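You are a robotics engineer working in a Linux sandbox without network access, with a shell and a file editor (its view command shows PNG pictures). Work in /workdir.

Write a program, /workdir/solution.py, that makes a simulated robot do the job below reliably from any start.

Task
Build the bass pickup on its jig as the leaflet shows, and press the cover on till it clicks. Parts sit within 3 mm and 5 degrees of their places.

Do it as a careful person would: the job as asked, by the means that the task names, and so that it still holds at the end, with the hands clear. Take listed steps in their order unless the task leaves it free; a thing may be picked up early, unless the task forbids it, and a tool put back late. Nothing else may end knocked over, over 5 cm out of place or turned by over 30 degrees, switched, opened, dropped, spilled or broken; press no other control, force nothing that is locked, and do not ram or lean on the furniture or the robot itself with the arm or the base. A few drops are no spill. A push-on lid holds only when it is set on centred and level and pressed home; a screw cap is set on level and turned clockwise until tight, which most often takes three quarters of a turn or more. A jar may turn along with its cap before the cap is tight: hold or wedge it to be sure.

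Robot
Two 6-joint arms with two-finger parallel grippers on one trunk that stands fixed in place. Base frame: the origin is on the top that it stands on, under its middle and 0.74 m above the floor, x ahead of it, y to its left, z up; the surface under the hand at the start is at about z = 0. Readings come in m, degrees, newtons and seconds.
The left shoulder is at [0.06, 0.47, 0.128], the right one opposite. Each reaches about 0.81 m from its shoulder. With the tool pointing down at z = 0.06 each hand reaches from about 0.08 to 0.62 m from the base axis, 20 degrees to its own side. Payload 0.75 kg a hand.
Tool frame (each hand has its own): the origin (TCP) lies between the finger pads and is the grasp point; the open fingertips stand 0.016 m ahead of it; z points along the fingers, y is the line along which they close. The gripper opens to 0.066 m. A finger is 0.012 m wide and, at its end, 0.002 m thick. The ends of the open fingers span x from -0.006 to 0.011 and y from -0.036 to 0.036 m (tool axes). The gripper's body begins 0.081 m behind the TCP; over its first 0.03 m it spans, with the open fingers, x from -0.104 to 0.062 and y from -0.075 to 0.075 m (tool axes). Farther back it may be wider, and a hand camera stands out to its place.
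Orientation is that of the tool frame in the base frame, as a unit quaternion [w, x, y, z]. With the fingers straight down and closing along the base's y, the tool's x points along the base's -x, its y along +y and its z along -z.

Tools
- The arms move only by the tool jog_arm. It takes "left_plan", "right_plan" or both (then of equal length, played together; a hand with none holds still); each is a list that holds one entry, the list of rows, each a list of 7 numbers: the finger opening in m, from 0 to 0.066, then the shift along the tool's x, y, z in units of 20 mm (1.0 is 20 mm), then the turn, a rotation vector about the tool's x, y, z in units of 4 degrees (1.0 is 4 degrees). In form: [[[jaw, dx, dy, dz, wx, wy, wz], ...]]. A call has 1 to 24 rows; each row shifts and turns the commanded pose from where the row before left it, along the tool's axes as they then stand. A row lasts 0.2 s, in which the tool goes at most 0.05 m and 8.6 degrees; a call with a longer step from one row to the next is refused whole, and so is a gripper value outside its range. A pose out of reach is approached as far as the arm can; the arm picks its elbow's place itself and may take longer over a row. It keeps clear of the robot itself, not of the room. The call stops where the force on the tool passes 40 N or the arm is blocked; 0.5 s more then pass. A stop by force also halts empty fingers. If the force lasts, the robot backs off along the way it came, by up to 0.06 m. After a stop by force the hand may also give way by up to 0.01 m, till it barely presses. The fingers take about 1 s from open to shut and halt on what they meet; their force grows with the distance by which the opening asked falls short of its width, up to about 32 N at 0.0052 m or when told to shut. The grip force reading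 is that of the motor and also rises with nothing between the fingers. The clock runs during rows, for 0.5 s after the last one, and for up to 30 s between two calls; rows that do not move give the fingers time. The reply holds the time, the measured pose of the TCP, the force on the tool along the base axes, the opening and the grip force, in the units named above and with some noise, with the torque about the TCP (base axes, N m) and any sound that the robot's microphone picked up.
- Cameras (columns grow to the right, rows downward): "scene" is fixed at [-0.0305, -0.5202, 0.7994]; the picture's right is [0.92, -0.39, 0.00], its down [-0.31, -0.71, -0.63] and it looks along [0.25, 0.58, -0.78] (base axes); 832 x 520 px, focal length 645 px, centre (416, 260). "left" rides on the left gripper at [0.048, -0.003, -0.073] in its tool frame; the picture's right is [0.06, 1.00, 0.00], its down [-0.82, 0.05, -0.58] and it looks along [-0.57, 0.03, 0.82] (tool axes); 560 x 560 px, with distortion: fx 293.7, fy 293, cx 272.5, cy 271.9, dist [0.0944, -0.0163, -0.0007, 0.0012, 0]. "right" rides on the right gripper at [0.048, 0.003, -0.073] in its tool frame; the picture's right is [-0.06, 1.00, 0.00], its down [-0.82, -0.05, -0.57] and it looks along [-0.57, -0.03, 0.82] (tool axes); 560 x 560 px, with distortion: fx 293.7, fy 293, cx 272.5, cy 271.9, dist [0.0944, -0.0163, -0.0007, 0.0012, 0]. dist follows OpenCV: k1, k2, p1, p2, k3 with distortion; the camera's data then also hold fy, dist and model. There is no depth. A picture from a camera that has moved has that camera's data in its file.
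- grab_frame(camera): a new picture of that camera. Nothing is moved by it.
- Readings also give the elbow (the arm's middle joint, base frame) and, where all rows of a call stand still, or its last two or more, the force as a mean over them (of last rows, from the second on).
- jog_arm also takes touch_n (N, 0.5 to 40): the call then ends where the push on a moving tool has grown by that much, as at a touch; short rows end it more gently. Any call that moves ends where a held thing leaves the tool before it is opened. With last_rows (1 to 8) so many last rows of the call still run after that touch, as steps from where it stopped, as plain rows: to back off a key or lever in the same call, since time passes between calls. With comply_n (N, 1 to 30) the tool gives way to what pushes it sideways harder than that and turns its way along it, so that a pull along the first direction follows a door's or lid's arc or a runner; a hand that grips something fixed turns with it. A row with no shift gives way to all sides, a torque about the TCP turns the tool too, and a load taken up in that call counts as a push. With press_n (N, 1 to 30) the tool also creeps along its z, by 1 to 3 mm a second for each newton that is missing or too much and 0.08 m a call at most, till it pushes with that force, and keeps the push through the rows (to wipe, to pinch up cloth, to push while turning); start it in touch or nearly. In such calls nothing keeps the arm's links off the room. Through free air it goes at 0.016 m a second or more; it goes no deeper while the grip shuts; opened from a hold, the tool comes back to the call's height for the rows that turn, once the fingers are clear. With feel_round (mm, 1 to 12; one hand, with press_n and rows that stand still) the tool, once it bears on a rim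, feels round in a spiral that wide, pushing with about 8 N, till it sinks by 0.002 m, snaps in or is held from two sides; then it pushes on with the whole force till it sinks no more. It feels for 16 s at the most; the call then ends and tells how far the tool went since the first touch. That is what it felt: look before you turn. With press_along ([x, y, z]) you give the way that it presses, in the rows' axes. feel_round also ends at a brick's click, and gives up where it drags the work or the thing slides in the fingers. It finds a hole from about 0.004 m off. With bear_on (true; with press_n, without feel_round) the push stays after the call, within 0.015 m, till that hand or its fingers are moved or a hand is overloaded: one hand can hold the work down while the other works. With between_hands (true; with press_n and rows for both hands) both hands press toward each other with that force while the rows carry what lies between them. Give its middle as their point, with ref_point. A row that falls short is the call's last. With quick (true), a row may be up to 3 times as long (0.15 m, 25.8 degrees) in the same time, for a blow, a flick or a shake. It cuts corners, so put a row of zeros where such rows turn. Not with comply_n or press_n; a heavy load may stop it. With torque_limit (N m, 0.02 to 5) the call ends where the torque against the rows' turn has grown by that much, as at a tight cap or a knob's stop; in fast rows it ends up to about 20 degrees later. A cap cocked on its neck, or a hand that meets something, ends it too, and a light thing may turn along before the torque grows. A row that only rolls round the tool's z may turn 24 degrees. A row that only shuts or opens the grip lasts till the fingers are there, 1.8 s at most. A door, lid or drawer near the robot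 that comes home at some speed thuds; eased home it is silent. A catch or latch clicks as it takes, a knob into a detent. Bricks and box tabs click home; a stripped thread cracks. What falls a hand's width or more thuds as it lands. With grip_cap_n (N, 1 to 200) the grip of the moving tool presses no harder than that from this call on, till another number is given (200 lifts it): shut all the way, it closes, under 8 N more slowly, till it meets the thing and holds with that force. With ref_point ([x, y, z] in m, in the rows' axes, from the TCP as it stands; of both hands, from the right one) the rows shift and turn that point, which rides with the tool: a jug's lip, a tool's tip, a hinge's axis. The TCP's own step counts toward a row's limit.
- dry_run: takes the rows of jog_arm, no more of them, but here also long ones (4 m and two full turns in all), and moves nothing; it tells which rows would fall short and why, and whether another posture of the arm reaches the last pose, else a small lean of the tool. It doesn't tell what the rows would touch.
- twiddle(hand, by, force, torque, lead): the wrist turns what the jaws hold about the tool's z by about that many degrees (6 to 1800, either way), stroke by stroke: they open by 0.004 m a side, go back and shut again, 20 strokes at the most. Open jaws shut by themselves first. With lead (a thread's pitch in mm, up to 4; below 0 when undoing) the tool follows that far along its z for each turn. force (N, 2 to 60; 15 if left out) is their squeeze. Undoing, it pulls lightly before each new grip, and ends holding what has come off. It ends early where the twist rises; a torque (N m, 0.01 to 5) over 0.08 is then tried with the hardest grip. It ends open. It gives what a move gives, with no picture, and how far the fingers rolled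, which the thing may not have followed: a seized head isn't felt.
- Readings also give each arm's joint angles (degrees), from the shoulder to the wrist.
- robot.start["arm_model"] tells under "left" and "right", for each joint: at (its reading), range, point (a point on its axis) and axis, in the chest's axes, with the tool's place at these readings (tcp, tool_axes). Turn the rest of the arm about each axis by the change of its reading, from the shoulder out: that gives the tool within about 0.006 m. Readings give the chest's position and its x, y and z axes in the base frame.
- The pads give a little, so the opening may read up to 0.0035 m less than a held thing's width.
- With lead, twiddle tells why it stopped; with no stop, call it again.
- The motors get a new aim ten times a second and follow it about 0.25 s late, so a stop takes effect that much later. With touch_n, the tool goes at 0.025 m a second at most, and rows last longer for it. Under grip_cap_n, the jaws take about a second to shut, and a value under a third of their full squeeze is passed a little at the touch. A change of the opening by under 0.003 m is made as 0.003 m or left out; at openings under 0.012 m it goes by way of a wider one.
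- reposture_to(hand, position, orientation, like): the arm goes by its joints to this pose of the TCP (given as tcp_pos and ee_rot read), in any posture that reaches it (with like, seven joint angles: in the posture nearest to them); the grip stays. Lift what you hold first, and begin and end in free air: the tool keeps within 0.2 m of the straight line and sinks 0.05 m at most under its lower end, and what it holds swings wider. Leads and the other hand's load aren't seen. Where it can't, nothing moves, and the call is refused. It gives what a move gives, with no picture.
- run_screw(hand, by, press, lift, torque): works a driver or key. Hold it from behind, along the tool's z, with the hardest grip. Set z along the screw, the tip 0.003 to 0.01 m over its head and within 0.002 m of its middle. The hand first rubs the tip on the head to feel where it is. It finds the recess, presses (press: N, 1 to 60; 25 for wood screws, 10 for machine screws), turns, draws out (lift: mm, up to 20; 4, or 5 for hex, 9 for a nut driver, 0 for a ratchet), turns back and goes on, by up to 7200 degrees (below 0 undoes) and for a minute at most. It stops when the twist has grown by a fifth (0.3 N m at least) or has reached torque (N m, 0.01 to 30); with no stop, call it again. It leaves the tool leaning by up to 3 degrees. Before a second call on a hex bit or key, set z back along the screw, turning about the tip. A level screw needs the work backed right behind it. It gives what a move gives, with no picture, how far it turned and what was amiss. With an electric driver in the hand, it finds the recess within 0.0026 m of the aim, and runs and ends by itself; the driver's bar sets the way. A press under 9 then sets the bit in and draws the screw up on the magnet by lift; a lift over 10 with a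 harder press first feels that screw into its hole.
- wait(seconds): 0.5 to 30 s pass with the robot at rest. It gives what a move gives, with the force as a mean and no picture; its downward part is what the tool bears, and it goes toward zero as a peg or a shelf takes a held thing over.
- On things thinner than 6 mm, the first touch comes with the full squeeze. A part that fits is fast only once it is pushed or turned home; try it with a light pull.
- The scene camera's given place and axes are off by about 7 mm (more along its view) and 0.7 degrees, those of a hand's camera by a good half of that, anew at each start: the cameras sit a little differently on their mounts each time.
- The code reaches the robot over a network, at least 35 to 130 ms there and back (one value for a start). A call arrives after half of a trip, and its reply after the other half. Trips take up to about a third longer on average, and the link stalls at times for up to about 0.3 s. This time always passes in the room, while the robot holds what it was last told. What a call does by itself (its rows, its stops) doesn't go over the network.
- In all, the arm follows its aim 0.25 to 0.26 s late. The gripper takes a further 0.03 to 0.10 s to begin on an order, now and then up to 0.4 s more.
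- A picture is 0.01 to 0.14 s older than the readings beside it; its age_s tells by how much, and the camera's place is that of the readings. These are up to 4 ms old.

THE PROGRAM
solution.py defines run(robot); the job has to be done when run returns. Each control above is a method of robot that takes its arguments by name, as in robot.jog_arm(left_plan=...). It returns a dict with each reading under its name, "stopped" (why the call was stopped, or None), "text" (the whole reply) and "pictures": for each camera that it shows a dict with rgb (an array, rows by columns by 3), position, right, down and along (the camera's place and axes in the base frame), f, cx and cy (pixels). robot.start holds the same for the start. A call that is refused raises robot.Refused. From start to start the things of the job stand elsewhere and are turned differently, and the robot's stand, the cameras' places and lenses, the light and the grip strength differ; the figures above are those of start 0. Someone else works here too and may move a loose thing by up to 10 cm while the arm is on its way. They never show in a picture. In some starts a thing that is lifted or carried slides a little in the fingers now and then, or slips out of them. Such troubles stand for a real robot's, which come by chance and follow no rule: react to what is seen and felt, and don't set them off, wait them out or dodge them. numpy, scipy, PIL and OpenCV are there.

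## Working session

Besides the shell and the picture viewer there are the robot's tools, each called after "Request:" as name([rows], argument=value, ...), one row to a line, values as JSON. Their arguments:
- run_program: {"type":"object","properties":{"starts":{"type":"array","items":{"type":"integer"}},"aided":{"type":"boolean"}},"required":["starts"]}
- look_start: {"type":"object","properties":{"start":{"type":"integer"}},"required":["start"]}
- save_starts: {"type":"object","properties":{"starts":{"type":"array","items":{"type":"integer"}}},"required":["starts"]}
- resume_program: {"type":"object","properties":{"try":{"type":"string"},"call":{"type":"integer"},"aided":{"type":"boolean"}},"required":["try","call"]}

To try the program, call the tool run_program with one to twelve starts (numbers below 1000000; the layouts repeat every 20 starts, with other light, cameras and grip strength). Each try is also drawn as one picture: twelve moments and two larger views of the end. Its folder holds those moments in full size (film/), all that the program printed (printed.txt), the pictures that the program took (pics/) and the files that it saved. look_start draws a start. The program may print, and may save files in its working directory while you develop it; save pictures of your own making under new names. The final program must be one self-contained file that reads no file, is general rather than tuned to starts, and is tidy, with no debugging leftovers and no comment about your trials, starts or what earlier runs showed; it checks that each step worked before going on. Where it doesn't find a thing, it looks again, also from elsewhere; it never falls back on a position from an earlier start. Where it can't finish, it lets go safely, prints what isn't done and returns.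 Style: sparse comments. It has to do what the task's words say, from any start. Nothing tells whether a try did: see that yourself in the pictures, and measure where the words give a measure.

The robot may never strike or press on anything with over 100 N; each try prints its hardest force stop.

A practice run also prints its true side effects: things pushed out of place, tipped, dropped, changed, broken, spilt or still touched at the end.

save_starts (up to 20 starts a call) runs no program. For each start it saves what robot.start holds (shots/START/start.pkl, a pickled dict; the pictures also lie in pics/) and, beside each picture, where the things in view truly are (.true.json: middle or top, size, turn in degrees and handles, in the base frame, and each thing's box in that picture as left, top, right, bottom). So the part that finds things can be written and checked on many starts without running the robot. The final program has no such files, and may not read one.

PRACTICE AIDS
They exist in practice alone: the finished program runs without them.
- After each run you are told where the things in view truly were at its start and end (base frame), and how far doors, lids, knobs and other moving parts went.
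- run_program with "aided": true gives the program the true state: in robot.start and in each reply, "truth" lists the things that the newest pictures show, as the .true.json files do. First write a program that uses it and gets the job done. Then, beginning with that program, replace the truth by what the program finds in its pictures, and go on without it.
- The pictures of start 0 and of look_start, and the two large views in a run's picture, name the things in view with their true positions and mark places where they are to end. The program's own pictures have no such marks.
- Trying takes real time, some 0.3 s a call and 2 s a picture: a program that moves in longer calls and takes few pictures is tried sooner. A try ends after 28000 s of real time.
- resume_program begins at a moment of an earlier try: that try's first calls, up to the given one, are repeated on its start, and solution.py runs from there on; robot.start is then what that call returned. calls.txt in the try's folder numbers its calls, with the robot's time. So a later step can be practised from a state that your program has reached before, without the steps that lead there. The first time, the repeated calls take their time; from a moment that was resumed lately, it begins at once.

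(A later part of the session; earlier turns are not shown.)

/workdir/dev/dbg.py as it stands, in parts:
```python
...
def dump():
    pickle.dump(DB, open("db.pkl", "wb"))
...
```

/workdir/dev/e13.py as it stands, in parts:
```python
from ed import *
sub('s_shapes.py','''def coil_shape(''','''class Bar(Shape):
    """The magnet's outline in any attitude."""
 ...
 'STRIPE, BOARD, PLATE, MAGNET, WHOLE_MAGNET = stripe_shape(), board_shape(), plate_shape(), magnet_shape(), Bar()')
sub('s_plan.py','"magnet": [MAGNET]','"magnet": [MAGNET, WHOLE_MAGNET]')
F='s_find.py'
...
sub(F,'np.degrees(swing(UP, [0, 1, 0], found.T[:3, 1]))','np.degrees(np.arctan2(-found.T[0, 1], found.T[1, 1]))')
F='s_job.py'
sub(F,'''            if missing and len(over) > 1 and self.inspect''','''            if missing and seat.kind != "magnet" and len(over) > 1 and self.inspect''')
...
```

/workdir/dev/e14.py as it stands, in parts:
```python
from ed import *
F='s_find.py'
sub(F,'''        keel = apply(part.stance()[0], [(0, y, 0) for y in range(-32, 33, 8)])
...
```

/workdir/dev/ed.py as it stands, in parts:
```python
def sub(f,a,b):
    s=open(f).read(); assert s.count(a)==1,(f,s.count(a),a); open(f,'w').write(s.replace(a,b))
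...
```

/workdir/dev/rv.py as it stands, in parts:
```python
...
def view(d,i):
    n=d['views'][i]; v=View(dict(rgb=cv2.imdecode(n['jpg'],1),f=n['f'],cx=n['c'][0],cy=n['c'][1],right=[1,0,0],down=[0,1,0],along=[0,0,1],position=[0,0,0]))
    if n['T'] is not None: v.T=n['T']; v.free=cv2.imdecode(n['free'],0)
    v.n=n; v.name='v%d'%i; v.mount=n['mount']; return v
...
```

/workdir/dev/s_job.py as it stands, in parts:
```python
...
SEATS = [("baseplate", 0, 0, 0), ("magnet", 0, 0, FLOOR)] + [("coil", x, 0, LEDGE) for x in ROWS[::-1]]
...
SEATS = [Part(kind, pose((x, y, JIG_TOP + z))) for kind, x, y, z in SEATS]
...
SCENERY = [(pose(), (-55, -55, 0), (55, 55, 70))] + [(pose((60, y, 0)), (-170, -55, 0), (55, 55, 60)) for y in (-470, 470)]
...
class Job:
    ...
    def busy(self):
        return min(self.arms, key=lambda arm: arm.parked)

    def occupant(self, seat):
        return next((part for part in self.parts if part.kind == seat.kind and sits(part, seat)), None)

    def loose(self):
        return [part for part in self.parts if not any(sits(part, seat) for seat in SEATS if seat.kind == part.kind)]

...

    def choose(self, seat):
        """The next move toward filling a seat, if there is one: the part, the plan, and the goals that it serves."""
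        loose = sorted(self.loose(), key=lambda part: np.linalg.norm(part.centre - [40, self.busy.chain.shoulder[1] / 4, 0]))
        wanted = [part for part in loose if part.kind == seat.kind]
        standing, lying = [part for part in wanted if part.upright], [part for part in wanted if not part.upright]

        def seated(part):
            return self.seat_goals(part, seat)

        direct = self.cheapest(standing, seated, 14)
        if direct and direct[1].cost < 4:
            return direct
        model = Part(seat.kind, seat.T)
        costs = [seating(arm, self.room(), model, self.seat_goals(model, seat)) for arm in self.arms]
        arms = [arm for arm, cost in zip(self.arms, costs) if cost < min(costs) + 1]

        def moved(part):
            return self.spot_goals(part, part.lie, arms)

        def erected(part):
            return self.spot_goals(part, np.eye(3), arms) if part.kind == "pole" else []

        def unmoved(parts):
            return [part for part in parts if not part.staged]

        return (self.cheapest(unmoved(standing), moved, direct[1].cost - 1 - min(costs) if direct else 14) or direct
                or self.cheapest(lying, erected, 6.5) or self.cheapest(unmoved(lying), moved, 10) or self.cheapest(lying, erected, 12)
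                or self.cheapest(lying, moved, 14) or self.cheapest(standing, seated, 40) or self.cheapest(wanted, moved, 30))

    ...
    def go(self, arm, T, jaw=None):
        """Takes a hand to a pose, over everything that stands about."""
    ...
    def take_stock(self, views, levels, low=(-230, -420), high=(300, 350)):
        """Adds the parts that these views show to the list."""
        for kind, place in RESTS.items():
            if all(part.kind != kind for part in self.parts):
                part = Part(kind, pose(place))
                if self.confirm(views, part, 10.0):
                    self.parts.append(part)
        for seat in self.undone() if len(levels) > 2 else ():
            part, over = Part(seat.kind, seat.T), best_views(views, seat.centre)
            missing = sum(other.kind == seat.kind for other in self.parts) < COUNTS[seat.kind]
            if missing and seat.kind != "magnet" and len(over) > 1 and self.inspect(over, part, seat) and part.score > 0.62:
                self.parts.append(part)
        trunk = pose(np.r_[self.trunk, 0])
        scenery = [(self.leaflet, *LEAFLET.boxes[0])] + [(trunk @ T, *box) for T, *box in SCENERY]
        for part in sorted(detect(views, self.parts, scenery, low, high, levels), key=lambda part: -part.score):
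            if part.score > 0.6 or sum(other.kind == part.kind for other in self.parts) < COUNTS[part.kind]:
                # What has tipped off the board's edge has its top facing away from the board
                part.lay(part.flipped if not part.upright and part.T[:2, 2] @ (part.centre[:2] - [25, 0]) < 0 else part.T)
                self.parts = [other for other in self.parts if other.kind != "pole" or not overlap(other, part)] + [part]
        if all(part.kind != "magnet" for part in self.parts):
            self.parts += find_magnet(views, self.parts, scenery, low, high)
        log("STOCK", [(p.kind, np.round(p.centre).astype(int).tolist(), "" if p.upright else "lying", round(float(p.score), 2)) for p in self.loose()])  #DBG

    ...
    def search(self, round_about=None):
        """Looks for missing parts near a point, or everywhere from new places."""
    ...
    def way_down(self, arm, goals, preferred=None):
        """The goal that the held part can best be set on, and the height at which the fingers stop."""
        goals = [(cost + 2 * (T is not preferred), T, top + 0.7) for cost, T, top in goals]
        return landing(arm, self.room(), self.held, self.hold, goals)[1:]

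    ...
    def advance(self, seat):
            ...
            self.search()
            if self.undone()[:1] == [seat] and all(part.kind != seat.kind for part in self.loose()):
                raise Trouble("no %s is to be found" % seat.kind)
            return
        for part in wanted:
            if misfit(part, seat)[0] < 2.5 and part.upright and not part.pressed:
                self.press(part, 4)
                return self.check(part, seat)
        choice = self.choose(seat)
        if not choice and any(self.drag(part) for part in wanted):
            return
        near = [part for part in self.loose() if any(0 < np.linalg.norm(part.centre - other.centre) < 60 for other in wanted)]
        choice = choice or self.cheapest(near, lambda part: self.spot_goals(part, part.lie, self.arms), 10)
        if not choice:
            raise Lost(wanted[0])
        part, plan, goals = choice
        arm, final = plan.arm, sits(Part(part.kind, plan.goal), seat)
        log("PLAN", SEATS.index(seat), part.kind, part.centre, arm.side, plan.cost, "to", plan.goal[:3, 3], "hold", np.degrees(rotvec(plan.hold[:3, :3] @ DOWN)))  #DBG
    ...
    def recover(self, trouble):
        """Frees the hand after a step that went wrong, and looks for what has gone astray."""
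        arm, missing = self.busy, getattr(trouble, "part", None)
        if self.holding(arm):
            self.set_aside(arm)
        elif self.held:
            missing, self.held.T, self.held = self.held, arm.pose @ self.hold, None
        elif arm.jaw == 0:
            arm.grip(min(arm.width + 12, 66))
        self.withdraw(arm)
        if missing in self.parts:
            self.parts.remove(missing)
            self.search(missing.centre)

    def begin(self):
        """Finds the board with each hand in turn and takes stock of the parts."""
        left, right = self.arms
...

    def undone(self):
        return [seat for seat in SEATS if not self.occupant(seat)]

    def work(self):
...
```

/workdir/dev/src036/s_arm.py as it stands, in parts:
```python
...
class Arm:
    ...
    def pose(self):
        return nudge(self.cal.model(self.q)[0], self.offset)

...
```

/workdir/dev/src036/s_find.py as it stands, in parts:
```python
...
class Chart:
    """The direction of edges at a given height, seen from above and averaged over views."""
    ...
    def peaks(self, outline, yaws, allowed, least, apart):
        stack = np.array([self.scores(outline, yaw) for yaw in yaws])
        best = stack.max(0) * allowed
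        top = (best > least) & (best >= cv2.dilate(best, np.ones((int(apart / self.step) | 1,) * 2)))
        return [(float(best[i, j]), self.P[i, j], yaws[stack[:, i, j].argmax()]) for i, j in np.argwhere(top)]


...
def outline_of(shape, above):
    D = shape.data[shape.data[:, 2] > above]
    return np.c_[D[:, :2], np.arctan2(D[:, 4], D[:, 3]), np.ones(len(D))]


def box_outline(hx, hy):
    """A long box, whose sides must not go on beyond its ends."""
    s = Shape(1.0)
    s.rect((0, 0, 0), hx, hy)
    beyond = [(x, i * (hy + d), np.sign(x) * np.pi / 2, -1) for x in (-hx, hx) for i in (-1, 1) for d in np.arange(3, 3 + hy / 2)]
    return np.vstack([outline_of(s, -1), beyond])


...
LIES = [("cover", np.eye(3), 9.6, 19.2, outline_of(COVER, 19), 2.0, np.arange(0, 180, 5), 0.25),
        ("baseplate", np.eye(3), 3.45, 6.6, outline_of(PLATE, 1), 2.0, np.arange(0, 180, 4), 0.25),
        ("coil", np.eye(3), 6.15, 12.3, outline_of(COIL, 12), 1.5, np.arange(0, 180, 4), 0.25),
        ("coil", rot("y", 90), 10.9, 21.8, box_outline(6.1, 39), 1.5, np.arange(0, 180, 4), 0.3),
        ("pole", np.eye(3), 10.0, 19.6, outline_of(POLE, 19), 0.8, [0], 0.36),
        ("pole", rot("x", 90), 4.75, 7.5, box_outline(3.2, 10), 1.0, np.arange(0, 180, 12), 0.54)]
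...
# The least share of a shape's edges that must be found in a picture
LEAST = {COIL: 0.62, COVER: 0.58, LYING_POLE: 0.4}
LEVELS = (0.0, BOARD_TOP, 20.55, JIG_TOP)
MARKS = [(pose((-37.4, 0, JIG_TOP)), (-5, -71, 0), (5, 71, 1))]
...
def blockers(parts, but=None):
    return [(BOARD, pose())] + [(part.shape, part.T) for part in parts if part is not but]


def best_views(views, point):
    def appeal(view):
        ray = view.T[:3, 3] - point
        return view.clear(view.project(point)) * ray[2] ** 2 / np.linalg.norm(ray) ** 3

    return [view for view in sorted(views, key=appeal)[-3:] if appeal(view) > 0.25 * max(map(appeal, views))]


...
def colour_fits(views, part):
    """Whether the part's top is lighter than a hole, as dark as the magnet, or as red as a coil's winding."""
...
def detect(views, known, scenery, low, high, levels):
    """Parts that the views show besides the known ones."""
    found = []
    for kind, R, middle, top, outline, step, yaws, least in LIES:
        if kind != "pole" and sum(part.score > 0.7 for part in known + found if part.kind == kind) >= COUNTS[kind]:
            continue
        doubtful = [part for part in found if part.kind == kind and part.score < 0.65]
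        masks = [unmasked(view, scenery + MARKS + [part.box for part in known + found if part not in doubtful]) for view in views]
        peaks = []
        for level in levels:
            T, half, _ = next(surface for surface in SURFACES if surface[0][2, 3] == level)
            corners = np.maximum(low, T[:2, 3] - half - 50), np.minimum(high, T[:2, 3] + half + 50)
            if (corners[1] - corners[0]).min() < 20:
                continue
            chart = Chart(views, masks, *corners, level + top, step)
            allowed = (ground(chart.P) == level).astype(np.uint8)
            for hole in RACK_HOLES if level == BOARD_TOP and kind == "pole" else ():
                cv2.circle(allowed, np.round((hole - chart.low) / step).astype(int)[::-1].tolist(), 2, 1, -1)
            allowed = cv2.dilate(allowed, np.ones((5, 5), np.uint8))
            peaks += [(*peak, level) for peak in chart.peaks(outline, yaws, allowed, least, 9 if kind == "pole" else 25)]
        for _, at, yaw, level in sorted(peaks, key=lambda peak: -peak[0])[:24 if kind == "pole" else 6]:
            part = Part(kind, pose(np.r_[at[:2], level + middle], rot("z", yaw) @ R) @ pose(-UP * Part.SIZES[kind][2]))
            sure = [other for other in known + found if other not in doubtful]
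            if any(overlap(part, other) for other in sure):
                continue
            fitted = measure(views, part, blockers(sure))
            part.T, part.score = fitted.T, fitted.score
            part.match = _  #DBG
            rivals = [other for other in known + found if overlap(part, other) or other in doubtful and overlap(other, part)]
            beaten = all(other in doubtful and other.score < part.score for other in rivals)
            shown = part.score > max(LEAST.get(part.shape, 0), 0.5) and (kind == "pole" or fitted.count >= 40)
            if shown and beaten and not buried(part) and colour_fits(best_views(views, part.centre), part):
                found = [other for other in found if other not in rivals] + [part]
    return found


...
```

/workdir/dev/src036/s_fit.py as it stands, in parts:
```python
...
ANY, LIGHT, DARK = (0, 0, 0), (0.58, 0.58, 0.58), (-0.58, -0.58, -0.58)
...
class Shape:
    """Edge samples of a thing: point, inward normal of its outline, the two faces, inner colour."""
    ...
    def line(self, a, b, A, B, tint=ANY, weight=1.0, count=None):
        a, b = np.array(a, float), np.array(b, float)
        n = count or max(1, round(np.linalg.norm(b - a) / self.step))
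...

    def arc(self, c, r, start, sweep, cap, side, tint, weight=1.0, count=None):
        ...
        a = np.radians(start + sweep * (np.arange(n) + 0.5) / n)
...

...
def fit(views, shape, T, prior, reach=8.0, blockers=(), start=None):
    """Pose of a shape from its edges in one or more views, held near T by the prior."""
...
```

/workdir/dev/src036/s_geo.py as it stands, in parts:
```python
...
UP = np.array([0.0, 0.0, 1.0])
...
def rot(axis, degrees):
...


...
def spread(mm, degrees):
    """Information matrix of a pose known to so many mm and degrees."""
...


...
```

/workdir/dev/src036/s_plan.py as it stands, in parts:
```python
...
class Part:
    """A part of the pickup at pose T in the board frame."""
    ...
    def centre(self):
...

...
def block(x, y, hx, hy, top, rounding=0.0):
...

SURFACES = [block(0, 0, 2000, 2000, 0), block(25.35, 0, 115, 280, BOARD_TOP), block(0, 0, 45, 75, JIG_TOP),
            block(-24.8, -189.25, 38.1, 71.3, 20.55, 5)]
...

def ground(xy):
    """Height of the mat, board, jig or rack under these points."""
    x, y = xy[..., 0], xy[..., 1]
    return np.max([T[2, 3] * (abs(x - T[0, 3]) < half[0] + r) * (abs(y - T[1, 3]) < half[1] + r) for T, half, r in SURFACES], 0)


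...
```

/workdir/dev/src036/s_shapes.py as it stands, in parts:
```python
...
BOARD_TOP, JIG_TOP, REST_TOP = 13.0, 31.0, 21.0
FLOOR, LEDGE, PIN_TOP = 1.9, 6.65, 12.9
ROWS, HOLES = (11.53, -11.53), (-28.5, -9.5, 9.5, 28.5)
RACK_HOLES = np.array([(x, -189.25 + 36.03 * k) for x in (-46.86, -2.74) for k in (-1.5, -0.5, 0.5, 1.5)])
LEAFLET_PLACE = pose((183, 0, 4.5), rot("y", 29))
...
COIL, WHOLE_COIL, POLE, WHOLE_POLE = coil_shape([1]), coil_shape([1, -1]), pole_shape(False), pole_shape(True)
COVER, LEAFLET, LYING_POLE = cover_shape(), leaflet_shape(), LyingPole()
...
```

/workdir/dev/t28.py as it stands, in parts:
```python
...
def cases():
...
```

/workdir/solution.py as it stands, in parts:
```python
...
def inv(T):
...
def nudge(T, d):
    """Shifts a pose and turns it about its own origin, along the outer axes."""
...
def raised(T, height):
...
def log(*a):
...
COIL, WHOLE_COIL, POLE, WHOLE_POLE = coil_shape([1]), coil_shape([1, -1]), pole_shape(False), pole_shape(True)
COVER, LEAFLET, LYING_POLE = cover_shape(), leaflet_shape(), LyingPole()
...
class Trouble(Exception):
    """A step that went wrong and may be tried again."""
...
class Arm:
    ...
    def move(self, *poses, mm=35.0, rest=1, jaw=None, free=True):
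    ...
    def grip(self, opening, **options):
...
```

```bash
cd /workdir/dev && cat > t30.py <<'E'
from t28 import *
DECK=JIG_TOP+LEDGE+12.3
class Rod(Shape):
    """lying pole: outline"""
    def seen_from(self, eye):
        band, middle = Shape(1.2), 90 - np.degrees(np.arctan2(eye[0], eye[1]))
        for side, ends in ((-1, (18.5, 1.5)), (1, (1.5, 18.5))):
            out = rot("z", middle - 90 * side)[:, 0]
            band.line(*(4.75 * out + UP * z for z in ends[::-1]), out, out, DARK)
            band.arc(UP * (10 + 9.6 * side), 4.4, middle - 55, 110, side, 1, ANY, count=8)
        return band.data
ROD=Rod(); ROD.boxes=POLE.boxes
rows=[]
for s,k,d,c,K,tr in cases():
    V=[view(d,i) for i in c['views']]
    masks=[v.free for v in V]
    for lying,top,step,outline,yaws,least in ((0,19.6,0.8,outline_of(POLE,19),[0],0.36),(1,7.5,1.0,box_outline(3.2,10),np.arange(0,180,12),0.45)):
        for level in (JIG_TOP,DECK):
            ch=Chart(V,masks,(-70,-100),(70,100),level+top,step)
            x,y=abs(ch.P[...,0]),abs(ch.P[...,1])
            ok=(x<24)&(y<44) if level==DECK else (x<46)&(y<76)&((x>24)|(y>44))
            pk=sorted(ch.peaks(outline,yaws,ok.astype(np.uint8),least,9),key=lambda p:-p[0])[:8]
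            for m,at,yaw in pk:
                R=rot('x',90) if lying else np.eye(3)
                part=Part('pole',pose(np.r_[at[:2],level+(4.75 if lying else 10)],rot('z',yaw)@R)@pose(-UP*10))
                true=any(np.linalg.norm(part.centre-t[0])<4.5 and (t[2]>45)==bool(lying) for t in tr)
                near=any(np.linalg.norm(part.centre-t[0])<14 for t in tr)
                sc=[]
                for shape in ((LYING_POLE,WHOLE_POLE,ROD) if lying else (POLE,WHOLE_POLE)):
                    for W in (best_views(V,part.centre),V):
                        f=fit(W,shape,part.T,spread([4,4,0.25],[0.25,0.25,8]),6,blockers(K)); sc.append(f.score)
                col=colour_fits(best_views(V,part.centre),part)
                rows.append((lying,int(level),true,near,s,k,np.round(part.centre),m,sc,col))
for lying in (0,1):
    for level in (31,49):
        R=[r for r in rows if r[0]==lying and r[1]==level]
        print('lying',lying,'level',level)
        for nm,sel in (('true',[r for r in R if r[2]]),('false',[r for r in R if not r[2] and not r[3]]),('near',[r for r in R if not r[2] and r[3]])):
            if not sel: continue
            A=np.array([[r[7]]+r[8] for r in sel])
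            print(' ',nm,len(sel),'colour ok',sum(r[9] for r in sel))
            for q in ((0,10,50) if nm=='true' else (50,90,100)): print('     ',q,np.percentile(A,q,axis=0))
pickle.dump(rows,open('t30.pkl','wb'))
E
time python t30.py
```

```text
lying 0 level 31
  true 9 colour ok 9
      0 [0.51 0.65 0.64 0.62 0.6 ]
      10 [0.53 0.66 0.65 0.65 0.65]
      50 [0.67 0.68 0.68 0.71 0.72]
  false 14 colour ok 10
      50 [0.45 0.48 0.48 0.49 0.47]
      90 [0.48 0.51 0.51 0.55 0.52]
      100 [0.48 0.53 0.52 0.61 0.61]
  near 2 colour ok 2
      50 [0.39 0.51 0.51 0.44 0.44]
      90 [0.41 0.55 0.55 0.44 0.45]
      100 [0.41 0.57 0.57 0.44 0.45]
lying 0 level 49
  true 32 colour ok 32
      0 [0.41 0.58 0.59 0.52 0.58]
      10 [0.52 0.62 0.63 0.61 0.62]
      50 [0.59 0.67 0.67 0.68 0.69]
  false 54 colour ok 54
      50 [0.4  0.43 0.42 0.34 0.32]
      90 [0.49 0.51 0.47 0.42 0.39]
      100 [0.53 0.54 0.52 0.48 0.43]
  near 4 colour ok 4
      50 [0.38 0.41 0.39 0.36 0.39]
      90 [0.41 0.46 0.43 0.38 0.4 ]
      100 [0.43 0.48 0.44 0.38 0.4 ]
lying 1 level 31
  true 9 colour ok 9
      0 [0.56 0.5  0.53 0.56 0.55 0.39 0.38]
      10 [0.57 0.57 0.55 0.59 0.56 0.42 0.42]
      50 [0.73 0.62 0.62 0.71 0.68 0.63 0.63]
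  false 84 colour ok 54
      50 [0.52 0.33 0.3  0.49 0.48 0.53 0.5 ]
      90 [0.6  0.5  0.45 0.6  0.57 0.62 0.6 ]
      100 [0.72 0.55 0.56 0.69 0.69 0.74 0.69]
  near 6 colour ok 5
      50 [0.51 0.38 0.36 0.42 0.42 0.39 0.39]
      90 [0.67 0.5  0.51 0.53 0.53 0.63 0.6 ]
      100 [0.76 0.58 0.6  0.58 0.59 0.69 0.7 ]
lying 1 level 49
  true 9 colour ok 9
      0 [0.52 0.51 0.52 0.45 0.46 0.41 0.37]
      10 [0.52 0.51 0.53 0.48 0.47 0.44 0.42]
      50 [0.68 0.6  0.62 0.54 0.57 0.49 0.48]
  false 18 colour ok 18
      50 [0.47 0.27 0.28 0.36 0.37 0.17 0.16]
      90 [0.5  0.34 0.33 0.46 0.43 0.33 0.33]
      100 [0.5  0.4  0.4  0.49 0.48 0.35 0.35]
  near 16 colour ok 16
      50 [0.49 0.3  0.29 0.35 0.35 0.24 0.24]
      90 [0.53 0.37 0.36 0.42 0.43 0.35 0.38]
      100 [0.56 0.41 0.39 0.46 0.44 0.4  0.41]
real	1m17.232s
user	1m17.113s
sys	0m0.220s
```

```bash
cd /workdir/dev && grep -n "ground(" s_*.py | wc -l && python - <<'E'
from ed import *
sub('s_shapes.py','''FLOOR, LEDGE, PIN_TOP = 1.9, 6.65, 12.9
''','''FLOOR, LEDGE, PIN_TOP = 1.9, 6.65, 12.9
COIL_TOP = JIG_TOP + LEDGE + 12.3
''')
sub('s_plan.py','''def ground(xy):
    """Height of the mat, board, jig or rack under these points."""
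    x, y = xy[..., 0], xy[..., 1]
    return np.max([T[2, 3] * (abs(x - T[0, 3]) < half[0] + r) * (abs(y - T[1, 3]) < half[1] + r) for T, half, r in SURFACES], 0)''',
'''def ground(xy, surfaces=SURFACES):
    """Height of the mat, board, jig or rack under these points."""
    x, y = xy[..., 0], xy[..., 1]
    return np.max([T[2, 3] * (abs(x - T[0, 3]) < half[0] + r) * (abs(y - T[1, 3]) < half[1] + r) for T, half, r in surfaces], 0)''')
f='s_find.py'
sub(f,'''    found = []
    for kind, R, middle''','''    found, surfaces = [], SURFACES + [block(0, 0, 22.5, 42, COIL_TOP)] * (COIL_TOP in levels)
    for kind, R, middle''')
sub(f,'''            T, half, _ = next(surface for surface in SURFACES if surface[0][2, 3] == level)
''','''            T, half, _ = next(surface for surface in surfaces if surface[0][2, 3] == level)
''')
sub(f,'''            if (corners[1] - corners[0]).min() < 20:
                continue
            chart = Chart(views, masks, *corners, level + top, step)
            allowed = (ground(chart.P) == level).astype(np.uint8)
''','''            if (corners[1] - corners[0]).min() < 20 or level == COIL_TOP and kind != "pole":
                continue
            # A pole on or beside the coils is seen against them
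            astray = kind == "pole" and level >= JIG_TOP and COIL_TOP in levels
            chart = Chart(views, [view.free for view in views] if astray else masks, *corners, level + top, step)
            allowed = (ground(chart.P, surfaces if astray else SURFACES) == level).astype(np.uint8)
''')
f='s_job.py'
sub(f,'''        trunk = pose(np.r_[self.trunk, 0])
''','''        trunk = pose(np.r_[self.trunk, 0])
        levels += (COIL_TOP,) * any(seat.kind == "pole" for seat in self.undone()[:1])
''')
sub(f,'''        loose = sorted(self.loose(), key=lambda part: np.linalg.norm(part.centre - [40, self.busy.chain.shoulder[1] / 4, 0]))
        wanted = [part for part in loose if part.kind == seat.kind]
        standing,''','''        wanted = sorted(wanted, key=lambda part: np.linalg.norm(part.centre - [40, self.busy.chain.shoulder[1] / 4, 0]))
        standing,''')
sub(f,'''    def choose(self, seat):''','''    def choose(self, seat, wanted):''')
sub(f,'''        choice = self.choose(seat)
''','''        wanted = [part for part in wanted if part.centre[2] > COIL_TOP] or wanted
        choice = self.choose(seat, wanted)
''')
E
cat > t31.py <<'E'
from t28 import *
for s,k,d,c,K,tr in cases():
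    V=[view(d,i) for i in c['views']]; at=c['at']; t=time.time()
    sc=[(LEAFLET_PLACE,*LEAFLET.boxes[0])]+[(pose(np.r_[c['trunk'],0])@T,*b) for T,*b in SCENERY]
    F=detect(V,K,sc,at[:2]-140,at[:2]+140,LEVELS+(COIL_TOP,))
    hit=lambda p,t:np.linalg.norm(p.centre-t[0])<4.5 and (t[2]>45)!=p.upright
    print(s,k,'%.0fs'%(time.time()-t),'found',[round(float(p.score),2) for p in F if any(hit(p,t) for t in tr)],'MISSED',[(np.round(t[0]).tolist(),t[2]) for t in tr if not any(hit(p,t) for p in F)],'FALSE',[(p.kind,np.round(p.centre).tolist(),bool(p.upright),round(float(p.score),2),round(p.match,2)) for p in F if not any(hit(p,t) for t in tr)])
E
python t31.py; grep -n "choose(" *.py
```

```text
8
140 0 2s found [0.7] MISSED [] FALSE []
140 1 2s found [0.7, 0.65] MISSED [] FALSE [('pole', [10.0, 19.0, 60.0], True, 0.51, 0.39), ('pole', [10.0, -16.0, 60.0], True, 0.51, 0.37), ('pole', [10.0, 1.0, 60.0], True, 0.53, 0.37)]
140 2 2s found [0.66, 0.65] MISSED [([-20.0, -14.0, 54.0], 90)] FALSE []
140 3 2s found [0.62, 0.69, 0.82] MISSED [([-20.0, -14.0, 54.0], 90)] FALSE []
141 0 2s found [0.63] MISSED [] FALSE [('pole', [-42.0, -61.0, 36.0], False, 0.5, 0.66)]
141 1 2s found [0.71, 0.62] MISSED [] FALSE []
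141 2 2s found [0.68, 0.68, 0.64] MISSED [] FALSE [('pole', [11.0, -20.0, 60.0], True, 0.52, 0.4)]
141 3 2s found [0.68, 0.69, 0.68, 0.67] MISSED [] FALSE [('pole', [11.0, -21.0, 60.0], True, 0.52, 0.43)]
142 0 2s found [0.68] MISSED [] FALSE [('pole', [-42.0, -60.0, 36.0], False, 0.51, 0.63)]
142 1 2s found [0.65, 0.64] MISSED [] FALSE [('pole', [-41.0, -60.0, 36.0], False, 0.53, 0.69)]
142 2 2s found [0.64, 0.62] MISSED [([-12.0, -55.0, 36.0], 90)] FALSE [('pole', [-49.0, -135.0, 31.0], True, 0.64, 0.84)]
142 3 2s found [0.71, 0.67, 0.67, 0.64] MISSED [] FALSE [('pole', [3.0, -30.0, 60.0], True, 0.51, 0.4)]
142 4 2s found [0.67, 0.71, 0.69, 0.66, 0.74] MISSED [] FALSE [('pole', [-42.0, -60.0, 36.0], False, 0.52, 0.73)]
143 0 2s found [0.7] MISSED [] FALSE []
143 1 2s found [0.65, 0.61] MISSED [] FALSE []
143 2 2s found [0.66, 0.64, 0.65] MISSED [] FALSE []
143 3 2s found [0.59, 0.58, 0.65, 0.62] MISSED [] FALSE []
143 4 3s found [0.68, 0.66, 0.59, 0.62, 0.6] MISSED [] FALSE [('pole', [-31.0, 2.0, 35.0], False, 0.55, 0.56)]
157 0 2s found [] MISSED [] FALSE [('pole', [8.0, -128.0, 25.0], False, 0.53, 0.57)]
157 1 2s found [0.75] MISSED [] FALSE [('pole', [-41.0, -60.0, 36.0], False, 0.52, 0.69)]
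157 2 2s found [0.69, 0.69] MISSED [] FALSE [('pole', [7.0, 7.0, 60.0], True, 0.54, 0.38)]
157 3 2s found [0.64, 0.73, 0.6] MISSED [] FALSE []
157 4 2s found [0.7, 0.7, 0.63, 0.64] MISSED [] FALSE []
158 0 2s found [0.67] MISSED [] FALSE [('pole', [-42.0, -65.0, 41.0], True, 0.5, 0.46)]
158 1 2s found [0.7, 0.62] MISSED [] FALSE []
158 2 2s found [0.68, 0.59, 0.58] MISSED [] FALSE [('pole', [12.0, 18.0, 60.0], True, 0.51, 0.37)]
155 0 4s found [0.68] MISSED [] FALSE []
good_028.py:1395:    def choose(self, seat):
good_028.py:1792:        choice = self.choose(seat)
good_030.py:1397:    def choose(self, seat):
good_030.py:1811:        choice = self.choose(seat)
good_036.py:1486:    def choose(self, seat):
good_036.py:1903:        choice = self.choose(seat)
s_job.py:110:    def choose(self, seat, wanted):
s_job.py:527:        choice = self.choose(seat, wanted)
t8.py:35:        try: part,plan,goals=job.choose(seat)
```

```bash
cd /workdir/dev && python - <<'E'
from ed import *
f='s_find.py'
sub(f,'''            shown = part.score > max(LEAST.get(part.shape, 0), 0.5) and (kind == "pole" or fitted.count >= 40)
''','''            least = max(LEAST.get(part.shape, 0.5), SURE if level >= JIG_TOP else 0.5)
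            shown = part.score > least and (kind == "pole" or fitted.count >= 40)
''')
sub(f,'''LEAST = {COIL: 0.62, COVER: 0.58, LYING_POLE: 0.4}
''','''LEAST, SURE = {COIL: 0.62, COVER: 0.58, LYING_POLE: 0.4}, 0.565
''')
sub(f,'''yaws, least in LIES:''','''yaws, match in LIES:''')
sub(f,'''allowed, least, 9 if kind''','''allowed, match, 9 if kind''')
f='s_job.py'
sub(f,'''            self.search(missing.centre)
''','''            self.search(missing.centre)
            if sum(part.kind == missing.kind and part.score > SURE for part in self.parts if part in self.loose()) < self.needed(missing.kind):
                self.search()
''')
sub(f,'''    def undone(self):
        return [seat for seat in SEATS if not self.occupant(seat)]
''','''    def undone(self):
        return [seat for seat in SEATS if not self.occupant(seat)]
''')
sub(f,'''            if sum(part.kind == missing.kind and part.score > SURE for part in self.parts if part in self.loose()) < self.needed(missing.kind):
''','''            found = [part for part in self.loose() if part.kind == missing.kind and part.score > SURE]
            if len(found) < sum(seat.kind == missing.kind for seat in self.undone()):
''')
sub('t8.py','job.choose(seat)','job.choose(seat,[p for p in job.loose() if p.kind==seat.kind])')
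E
cat > x10.py <<'E'


Plain = Job


class Job(Plain):
    """fault injection: lets poles fall on the assembly"""

    def put(self, arm, goals, seat=None):
        if not hasattr(self, "rng"):
            self.rng = np.random.default_rng(int(np.asarray(self.robot.start["pictures"]["left"]["rgb"], np.int64).sum()))
            self.todo = set(self.rng.choice(np.arange(4, 12), 5, replace=False).tolist())
        if seat is not None and SEATS.index(seat) in self.todo:
            self.todo.remove(SEATS.index(seat))
            goal, stop = self.way_down(arm, goals)
            at = np.r_[self.rng.uniform(-33, 33), self.rng.uniform(-55, 55), 58 + self.rng.uniform(0, 14)]
            T = goal @ inv(self.hold)
            T = nudge(T, np.r_[at - goal[:3, 3], 0, 0, 0])
            T = nudge(T, np.r_[0, 0, 0, np.radians(self.rng.uniform(-12, 12, 2)), 0])
            try:
                self.go(arm, raised(T, 15))
                arm.move(T)
            except Trouble:
                pass
            log("INJECT", (arm.pose @ self.hold)[:3, 3])
            arm.grip(30); arm.move(raised(arm.pose, 30)); arm.grip(0)
            self.troubles -= 1
            raise Trouble("injected slip")
        return Plain.put(self, arm, goals, seat)
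E
./mk && cat x10.py >> ../solution.py
```

```text
2043 ../solution.py
```

Request:
run_program(starts=[140,141,142,143,157,158])

```text
start 140: the program ran to its end; ended at 1440 s after 893 calls; force stops 0; side effects: none; picture: runs/038_start140/film.png
truly, at the start (base frame, m): pickup baseplate middle [0.206, 0.21, 0.027], turned -90.0 degrees; bar magnet middle [0.281, 0.21, 0.023], turned -90.0 degrees; pickup coil middle [0.376, -0.058, 0.019], turned 179.0 degrees; pickup coil middle [0.378, 0.072, 0.019], turned 77.0 degrees; pole piece middle [0.122, -0.152, 0.01], turned -111.0 degrees; pole piece middle [0.163, -0.157, 0.023], turned 128.0 degrees; pole piece middle [0.268, 0.121, 0.023], turned -24.0 degrees; pole piece middle [0.151, -0.263, 0.01], turned 145.0 degrees; pole piece middle [0.141, 0.128, 0.01], turned -85.0 degrees; pole piece middle [0.137, -0.205, 0.01], turned -171.0 degrees; pole piece middle [0.277, -0.137, 0.023], turned 17.0 degrees; pole piece middle [0.144, -0.237, 0.01], turned 33.0 degrees; pickup cover middle [0.345, -0.233, 0.023], turned -2.0 degrees; pickup jig middle [0.251, 0.005, 0.026], turned -90.0 degrees; pickup work board middle [0.276, 0.005, 0.011], turned -90.0 degrees; bass pickup leaflet middle [0.537, 0.02, 0.133], turned -89.0 degrees
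truly, at the end (base frame, m): pickup baseplate middle [0.251, 0.006, 0.037], turned -90.0 degrees; pickup coil middle [0.263, 0.006, 0.044], turned -90.0 degrees; pickup coil middle [0.24, 0.006, 0.044], turned 90.0 degrees; pole piece middle [0.263, 0.015, 0.043], turned 172.0 degrees; pole piece middle [0.263, -0.004, 0.043], turned 138.0 degrees; pole piece middle [0.24, -0.022, 0.043], turned -30.0 degrees; pole piece middle [0.24, -0.003, 0.043], turned -146.0 degrees; pole piece middle [0.24, 0.016, 0.043], turned 61.0 degrees; pole piece middle [0.263, 0.034, 0.043], turned -147.0 degrees; pole piece middle [0.263, -0.023, 0.043], turned 32.0 degrees; pole piece middle [0.24, 0.035, 0.043], turned 175.0 degrees; pickup cover middle [0.251, 0.006, 0.042], turned 90.0 degrees; art brush middle [0.629, -0.61, 0.125], turned 5.0 degrees; sanding block middle [0.626, -0.445, 0.015], turned -15.0 degrees; art brush middle [0.636, -0.62, 0.126], turned 9.0 degrees; art brush middle [0.621, -0.643, 0.126], turned -72.0 degrees
The pickup is built and its cover has clicked on.

start 141: the program ran to its end; ended at 1035 s after 692 calls; force stops 0; side effects: none; picture: runs/038_start141/film.png
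truly, at the start (base frame, m): pickup baseplate middle [0.206, 0.21, 0.027], turned -90.0 degrees; bar magnet middle [0.281, 0.21, 0.023], turned -90.0 degrees; pickup coil middle [0.378, -0.069, 0.019], turned 56.0 degrees; pickup coil middle [0.318, 0.115, 0.019], turned -163.0 degrees; pole piece middle [0.179, -0.18, 0.023], turned 19.0 degrees; pole piece middle [0.28, -0.149, 0.023], turned -108.0 degrees; pole piece middle [0.128, -0.143, 0.01], turned -53.0 degrees; pole piece middle [0.286, -0.264, 0.023], turned 149.0 degrees; pole piece middle [0.224, 0.129, 0.023], turned 64.0 degrees; pole piece middle [0.277, -0.098, 0.023], turned 80.0 degrees; pole piece middle [0.153, 0.109, 0.01], turned -26.0 degrees; pole piece middle [0.144, -0.262, 0.01], turned 129.0 degrees; pickup cover middle [0.364, -0.201, 0.023], turned -36.0 degrees; pickup jig middle [0.251, 0.005, 0.026], turned -90.0 degrees; bass pickup leaflet middle [0.536, 0.005, 0.133], turned -90.0 degrees; pickup work board middle [0.276, 0.005, 0.011], turned -90.0 degrees
truly, at the end (base frame, m): pickup baseplate middle [0.252, 0.006, 0.037], turned -90.0 degrees; pickup coil middle [0.263, 0.006, 0.044], turned 90.0 degrees; pickup coil middle [0.24, 0.006, 0.044], turned 90.0 degrees; pole piece middle [0.263, -0.003, 0.043], turned 39.0 degrees; pole piece middle [0.263, -0.022, 0.043], turned -76.0 degrees; pole piece middle [0.24, -0.023, 0.043], turned -59.0 degrees; pole piece middle [0.263, 0.015, 0.043], turned -45.0 degrees; pole piece middle [0.24, 0.016, 0.043], turned -30.0 degrees; pole piece middle [0.24, 0.035, 0.043], turned 155.0 degrees; pole piece middle [0.263, 0.035, 0.043], turned 16.0 degrees; pole piece middle [0.24, -0.003, 0.043], turned -114.0 degrees;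 pickup cover middle [0.252, 0.006, 0.042], turned 89.0 degrees; flannel middle [0.365, 0.433, 0.02], its own corners [[0.36, 0.536, 0.001], [0.299, 0.426, 0.002], [0.37, 0.309, 0.014], [0.435, 0.53, 0.001]], 30% lying open; sanding block middle [0.626, -0.445, 0.015], turned -15.0 degrees; tall glass middle [0.614, -0.624, 0.075], turned -90.0 degrees
The pickup is built and its cover has clicked on.

start 142: the program ran to its end; ended at 2530 s after 1428 calls; force stops 0; side effects: none; picture: runs/038_start142/film.png
truly, at the start (base frame, m): pickup baseplate middle [0.206, 0.21, 0.027], turned -90.0 degrees; bar magnet middle [0.281, 0.21, 0.023], turned -90.0 degrees; pickup coil middle [0.361, 0.208, 0.019], turned -55.0 degrees; pickup coil middle [0.372, -0.022, 0.019], turned -120.0 degrees; pole piece middle [0.272, -0.141, 0.023], turned 40.0 degrees; pole piece middle [0.111, -0.142, 0.01], turned -17.0 degrees; pole piece middle [0.127, 0.129, 0.01], turned -39.0 degrees; pole piece middle [0.345, -0.286, 0.005], turned -1.0 degrees; pole piece middle [0.165, -0.118, 0.023], turned 69.0 degrees; pole piece middle [0.253, -0.091, 0.023], turned -89.0 degrees; pole piece middle [0.187, -0.083, 0.023], turned 47.0 degrees; pole piece middle [0.275, -0.263, 0.023], turned -95.0 degrees; pickup cover middle [0.354, -0.196, 0.023], turned 117.0 degrees; pickup jig middle [0.251, 0.005, 0.026], turned -90.0 degrees; pickup work board middle [0.276, 0.005, 0.011], turned -90.0 degrees; bass pickup leaflet middle [0.527, 0.027, 0.133], turned -93.0 degrees
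truly, at the end (base frame, m): pickup baseplate middle [0.25, 0.004, 0.037], turned -90.0 degrees; pickup coil middle [0.239, 0.004, 0.044], turned -90.0 degrees; pickup coil middle [0.261, 0.004, 0.044], turned -90.0 degrees; pole piece middle [0.261, -0.025, 0.043], turned 78.0 degrees; pole piece middle [0.239, -0.006, 0.043], turned -6.0 degrees; pole piece middle [0.261, -0.006, 0.043], turned 10.0 degrees; pole piece middle [0.239, -0.025, 0.043], turned -133.0 degrees; pole piece middle [0.261, 0.013, 0.043], turned 74.0 degrees; pole piece middle [0.263, 0.003, 0.054], turned -120.0 degrees; pole piece middle [0.261, 0.033, 0.043], turned -29.0 degrees; pickup cover middle [0.354, -0.196, 0.023], turned 117.0 degrees; flannel middle [0.365, 0.433, 0.02], its own corners [[0.36, 0.536, 0.001], [0.299, 0.426, 0.002], [0.37, 0.309, 0.014], [0.435, 0.53, 0.001]], 30% lying open; art brush middle [0.629, -0.61, 0.125], turned 5.0 degrees; sanding block middle [0.626, -0.445, 0.015], turned -15.0 degrees; art brush middle [0.636, -0.62, 0.126], turned 9.0 degrees; art brush middle [0.621, -0.643, 0.126], turned -72.0 degrees
Not done: 1 of 8 pole not in place, 1 of 1 cover not in place, cover not clicked on

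start 143: the program ran to its end; ended at 1476 s after 878 calls; force stops 0; side effects: none; picture: runs/038_start143/film.png
truly, at the start (base frame, m): pickup baseplate middle [0.206, 0.21, 0.027], turned -90.0 degrees; bar magnet middle [0.281, 0.21, 0.023], turned -90.0 degrees; pickup coil middle [0.339, 0.136, 0.019], turned 127.0 degrees; pickup coil middle [0.376, 0.011, 0.019], turned -63.0 degrees; pole piece middle [0.182, 0.076, 0.023], turned 37.0 degrees; pole piece middle [0.257, -0.091, 0.023], turned 144.0 degrees; pole piece middle [0.115, -0.105, 0.01], turned -15.0 degrees; pole piece middle [0.198, -0.092, 0.023], turned -150.0 degrees; pole piece middle [0.15, -0.139, 0.005], turned -91.0 degrees; pole piece middle [0.164, -0.183, 0.023], turned 23.0 degrees; pole piece middle [0.275, -0.281, 0.01], turned 14.0 degrees; pickup cover middle [0.328, -0.228, 0.023], turned 179.0 degrees; pickup jig middle [0.251, 0.005, 0.026], turned -90.0 degrees; pickup work board middle [0.276, 0.005, 0.011], turned -90.0 degrees; bass pickup leaflet middle [0.529, -0.057, 0.133], turned -89.0 degrees; sanding block middle [0.626, -0.445, 0.015], turned -15.0 degrees
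truly, at the end (base frame, m): pickup baseplate middle [0.251, 0.006, 0.037], turned -90.0 degrees; pickup coil middle [0.24, 0.006, 0.044], turned 90.0 degrees; pickup coil middle [0.263, 0.006, 0.044], turned -90.0 degrees; pole piece middle [0.24, 0.035, 0.043], turned 150.0 degrees; pole piece middle [0.263, -0.023, 0.043], turned 155.0 degrees; pole piece middle [0.263, 0.015, 0.043], turned 104.0 degrees; pole piece middle [0.24, -0.023, 0.043], turned -137.0 degrees; pole piece middle [0.263, -0.003, 0.043], turned 166.0 degrees; pole piece middle [0.24, 0.015, 0.043], turned 150.0 degrees; pole piece middle [0.263, 0.034, 0.043], turned 78.0 degrees; pole piece middle [0.24, -0.004, 0.043], turned -18.0 degrees; pickup cover middle [0.251, 0.006, 0.042], turned -89.0 degrees; art brush middle [0.629, -0.61, 0.125], turned 5.0 degrees; sanding block middle [0.626, -0.445, 0.015], turned -15.0 degrees; art brush middle [0.636, -0.62, 0.126], turned 9.0 degrees; art brush middle [0.621, -0.643, 0.126], turned -72.0 degrees
The pickup is built and its cover has clicked on.

start 157: the program ran to its end; ended at 1333 s after 819 calls; force stops 0; side effects: none; picture: runs/038_start157/film.png
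truly, at the start (base frame, m): pickup baseplate middle [0.156, 0.16, 0.027], turned -90.0 degrees; bar magnet middle [0.231, 0.16, 0.023], turned -90.0 degrees; pickup coil middle [0.308, -0.088, 0.019], turned 16.0 degrees; pickup coil middle [0.336, -0.013, 0.019], turned -146.0 degrees; pole piece middle [0.075, -0.221, 0.01], turned -135.0 degrees; pole piece middle [0.13, -0.228, 0.023], turned -57.0 degrees; pole piece middle [0.064, -0.249, 0.01], turned 170.0 degrees; pole piece middle [0.108, -0.341, 0.01], turned 63.0 degrees; pole piece middle [0.093, -0.173, 0.01], turned 175.0 degrees; pole piece middle [0.127, -0.109, 0.023], turned 81.0 degrees; pole piece middle [0.135, -0.151, 0.023], turned -60.0 degrees; pole piece middle [0.127, -0.284, 0.023], turned 23.0 degrees; pickup cover middle [0.291, -0.233, 0.023], turned 16.0 degrees; flannel middle [0.315, 0.383, 0.02], its own corners [[0.31, 0.486, 0.001], [0.249, 0.376, 0.002], [0.32, 0.259, 0.014], [0.385, 0.48, 0.001]], 30% lying open; glue bottle middle [0.586, 0.685, 0.088], turned -70.0 degrees; bass pickup leaflet middle [0.486, -0.045, 0.133], turned -90.0 degrees
truly, at the end (base frame, m): pickup baseplate middle [0.201, -0.044, 0.037], turned -90.0 degrees; pickup cover middle [0.201, -0.044, 0.042], turned 90.0 degrees; flannel middle [0.315, 0.383, 0.02], its own corners [[0.31, 0.486, 0.001], [0.249, 0.376, 0.002], [0.32, 0.259, 0.014], [0.385, 0.48, 0.001]], 30% lying open; sanding block middle [0.576, -0.495, 0.015], turned -15.0 degrees; art brush middle [0.579, -0.66, 0.125], turned 5.0 degrees; art brush middle [0.586, -0.67, 0.126], turned 9.0 degrees; tall glass middle [0.564, -0.674, 0.075], turned -90.0 degrees; glue bottle middle [0.586, 0.685, 0.088], turned -70.0 degrees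; bass pickup leaflet middle [0.486, -0.045, 0.133], turned -90.0 degrees
The pickup is built and its cover has clicked on.

start 158: the program ran to its end; ended at 915 s after 630 calls; force stops 0; side effects: none; picture: runs/038_start158/film.png
truly, at the start (base frame, m): pickup baseplate middle [0.206, 0.21, 0.027], turned -90.0 degrees; bar magnet middle [0.281, 0.21, 0.023], turned -90.0 degrees; pickup coil middle [0.389, 0.208, 0.019], turned -45.0 degrees; pickup coil middle [0.36, -0.068, 0.019], turned 37.0 degrees; pole piece middle [0.134, -0.158, 0.01], turned 91.0 degrees; pole piece middle [0.167, -0.129, 0.023], turned 145.0 degrees; pole piece middle [0.128, -0.189, 0.01], turned 165.0 degrees; pole piece middle [0.151, -0.231, 0.005], turned 90.0 degrees; pole piece middle [0.274, -0.153, 0.023], turned 65.0 degrees; pole piece middle [0.225, -0.095, 0.023], turned -5.0 degrees; pole piece middle [0.124, -0.135, 0.01], turned 17.0 degrees; pole piece middle [0.325, -0.262, 0.023], turned -58.0 degrees; pickup cover middle [0.331, -0.175, 0.023], turned -90.0 degrees; pickup jig middle [0.251, 0.005, 0.026], turned -90.0 degrees; bass pickup leaflet middle [0.536, 0.005, 0.133], turned -90.0 degrees; pickup work board middle [0.276, 0.005, 0.011], turned -90.0 degrees
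truly, at the end (base frame, m): pickup baseplate middle [0.251, 0.006, 0.037], turned -90.0 degrees; pickup coil middle [0.24, 0.006, 0.044], turned -90.0 degrees; pickup coil middle [0.263, 0.006, 0.044], turned 90.0 degrees; pole piece middle [0.263, 0.034, 0.043], turned 90.0 degrees; pole piece middle [0.263, -0.004, 0.043], turned 167.0 degrees; pole piece middle [0.24, -0.004, 0.043], turned 180.0 degrees; pole piece middle [0.24, 0.034, 0.043], turned -60.0 degrees; pole piece middle [0.24, 0.015, 0.043], turned 60.0 degrees; pole piece middle [0.263, -0.023, 0.043], turned 12.0 degrees; pole piece middle [0.24, -0.023, 0.043], turned -30.0 degrees; pole piece middle [0.263, 0.015, 0.043], turned -13.0 degrees; pickup cover middle [0.251, 0.006, 0.042], turned -90.0 degrees; flannel middle [0.365, 0.433, 0.02], its own corners [[0.36, 0.536, 0.001], [0.299, 0.426, 0.002], [0.37, 0.309, 0.014], [0.435, 0.53, 0.001]], 30% lying open; sanding block middle [0.626, -0.445, 0.015], turned -15.0 degrees
The pickup is built and its cover has clicked on.
```

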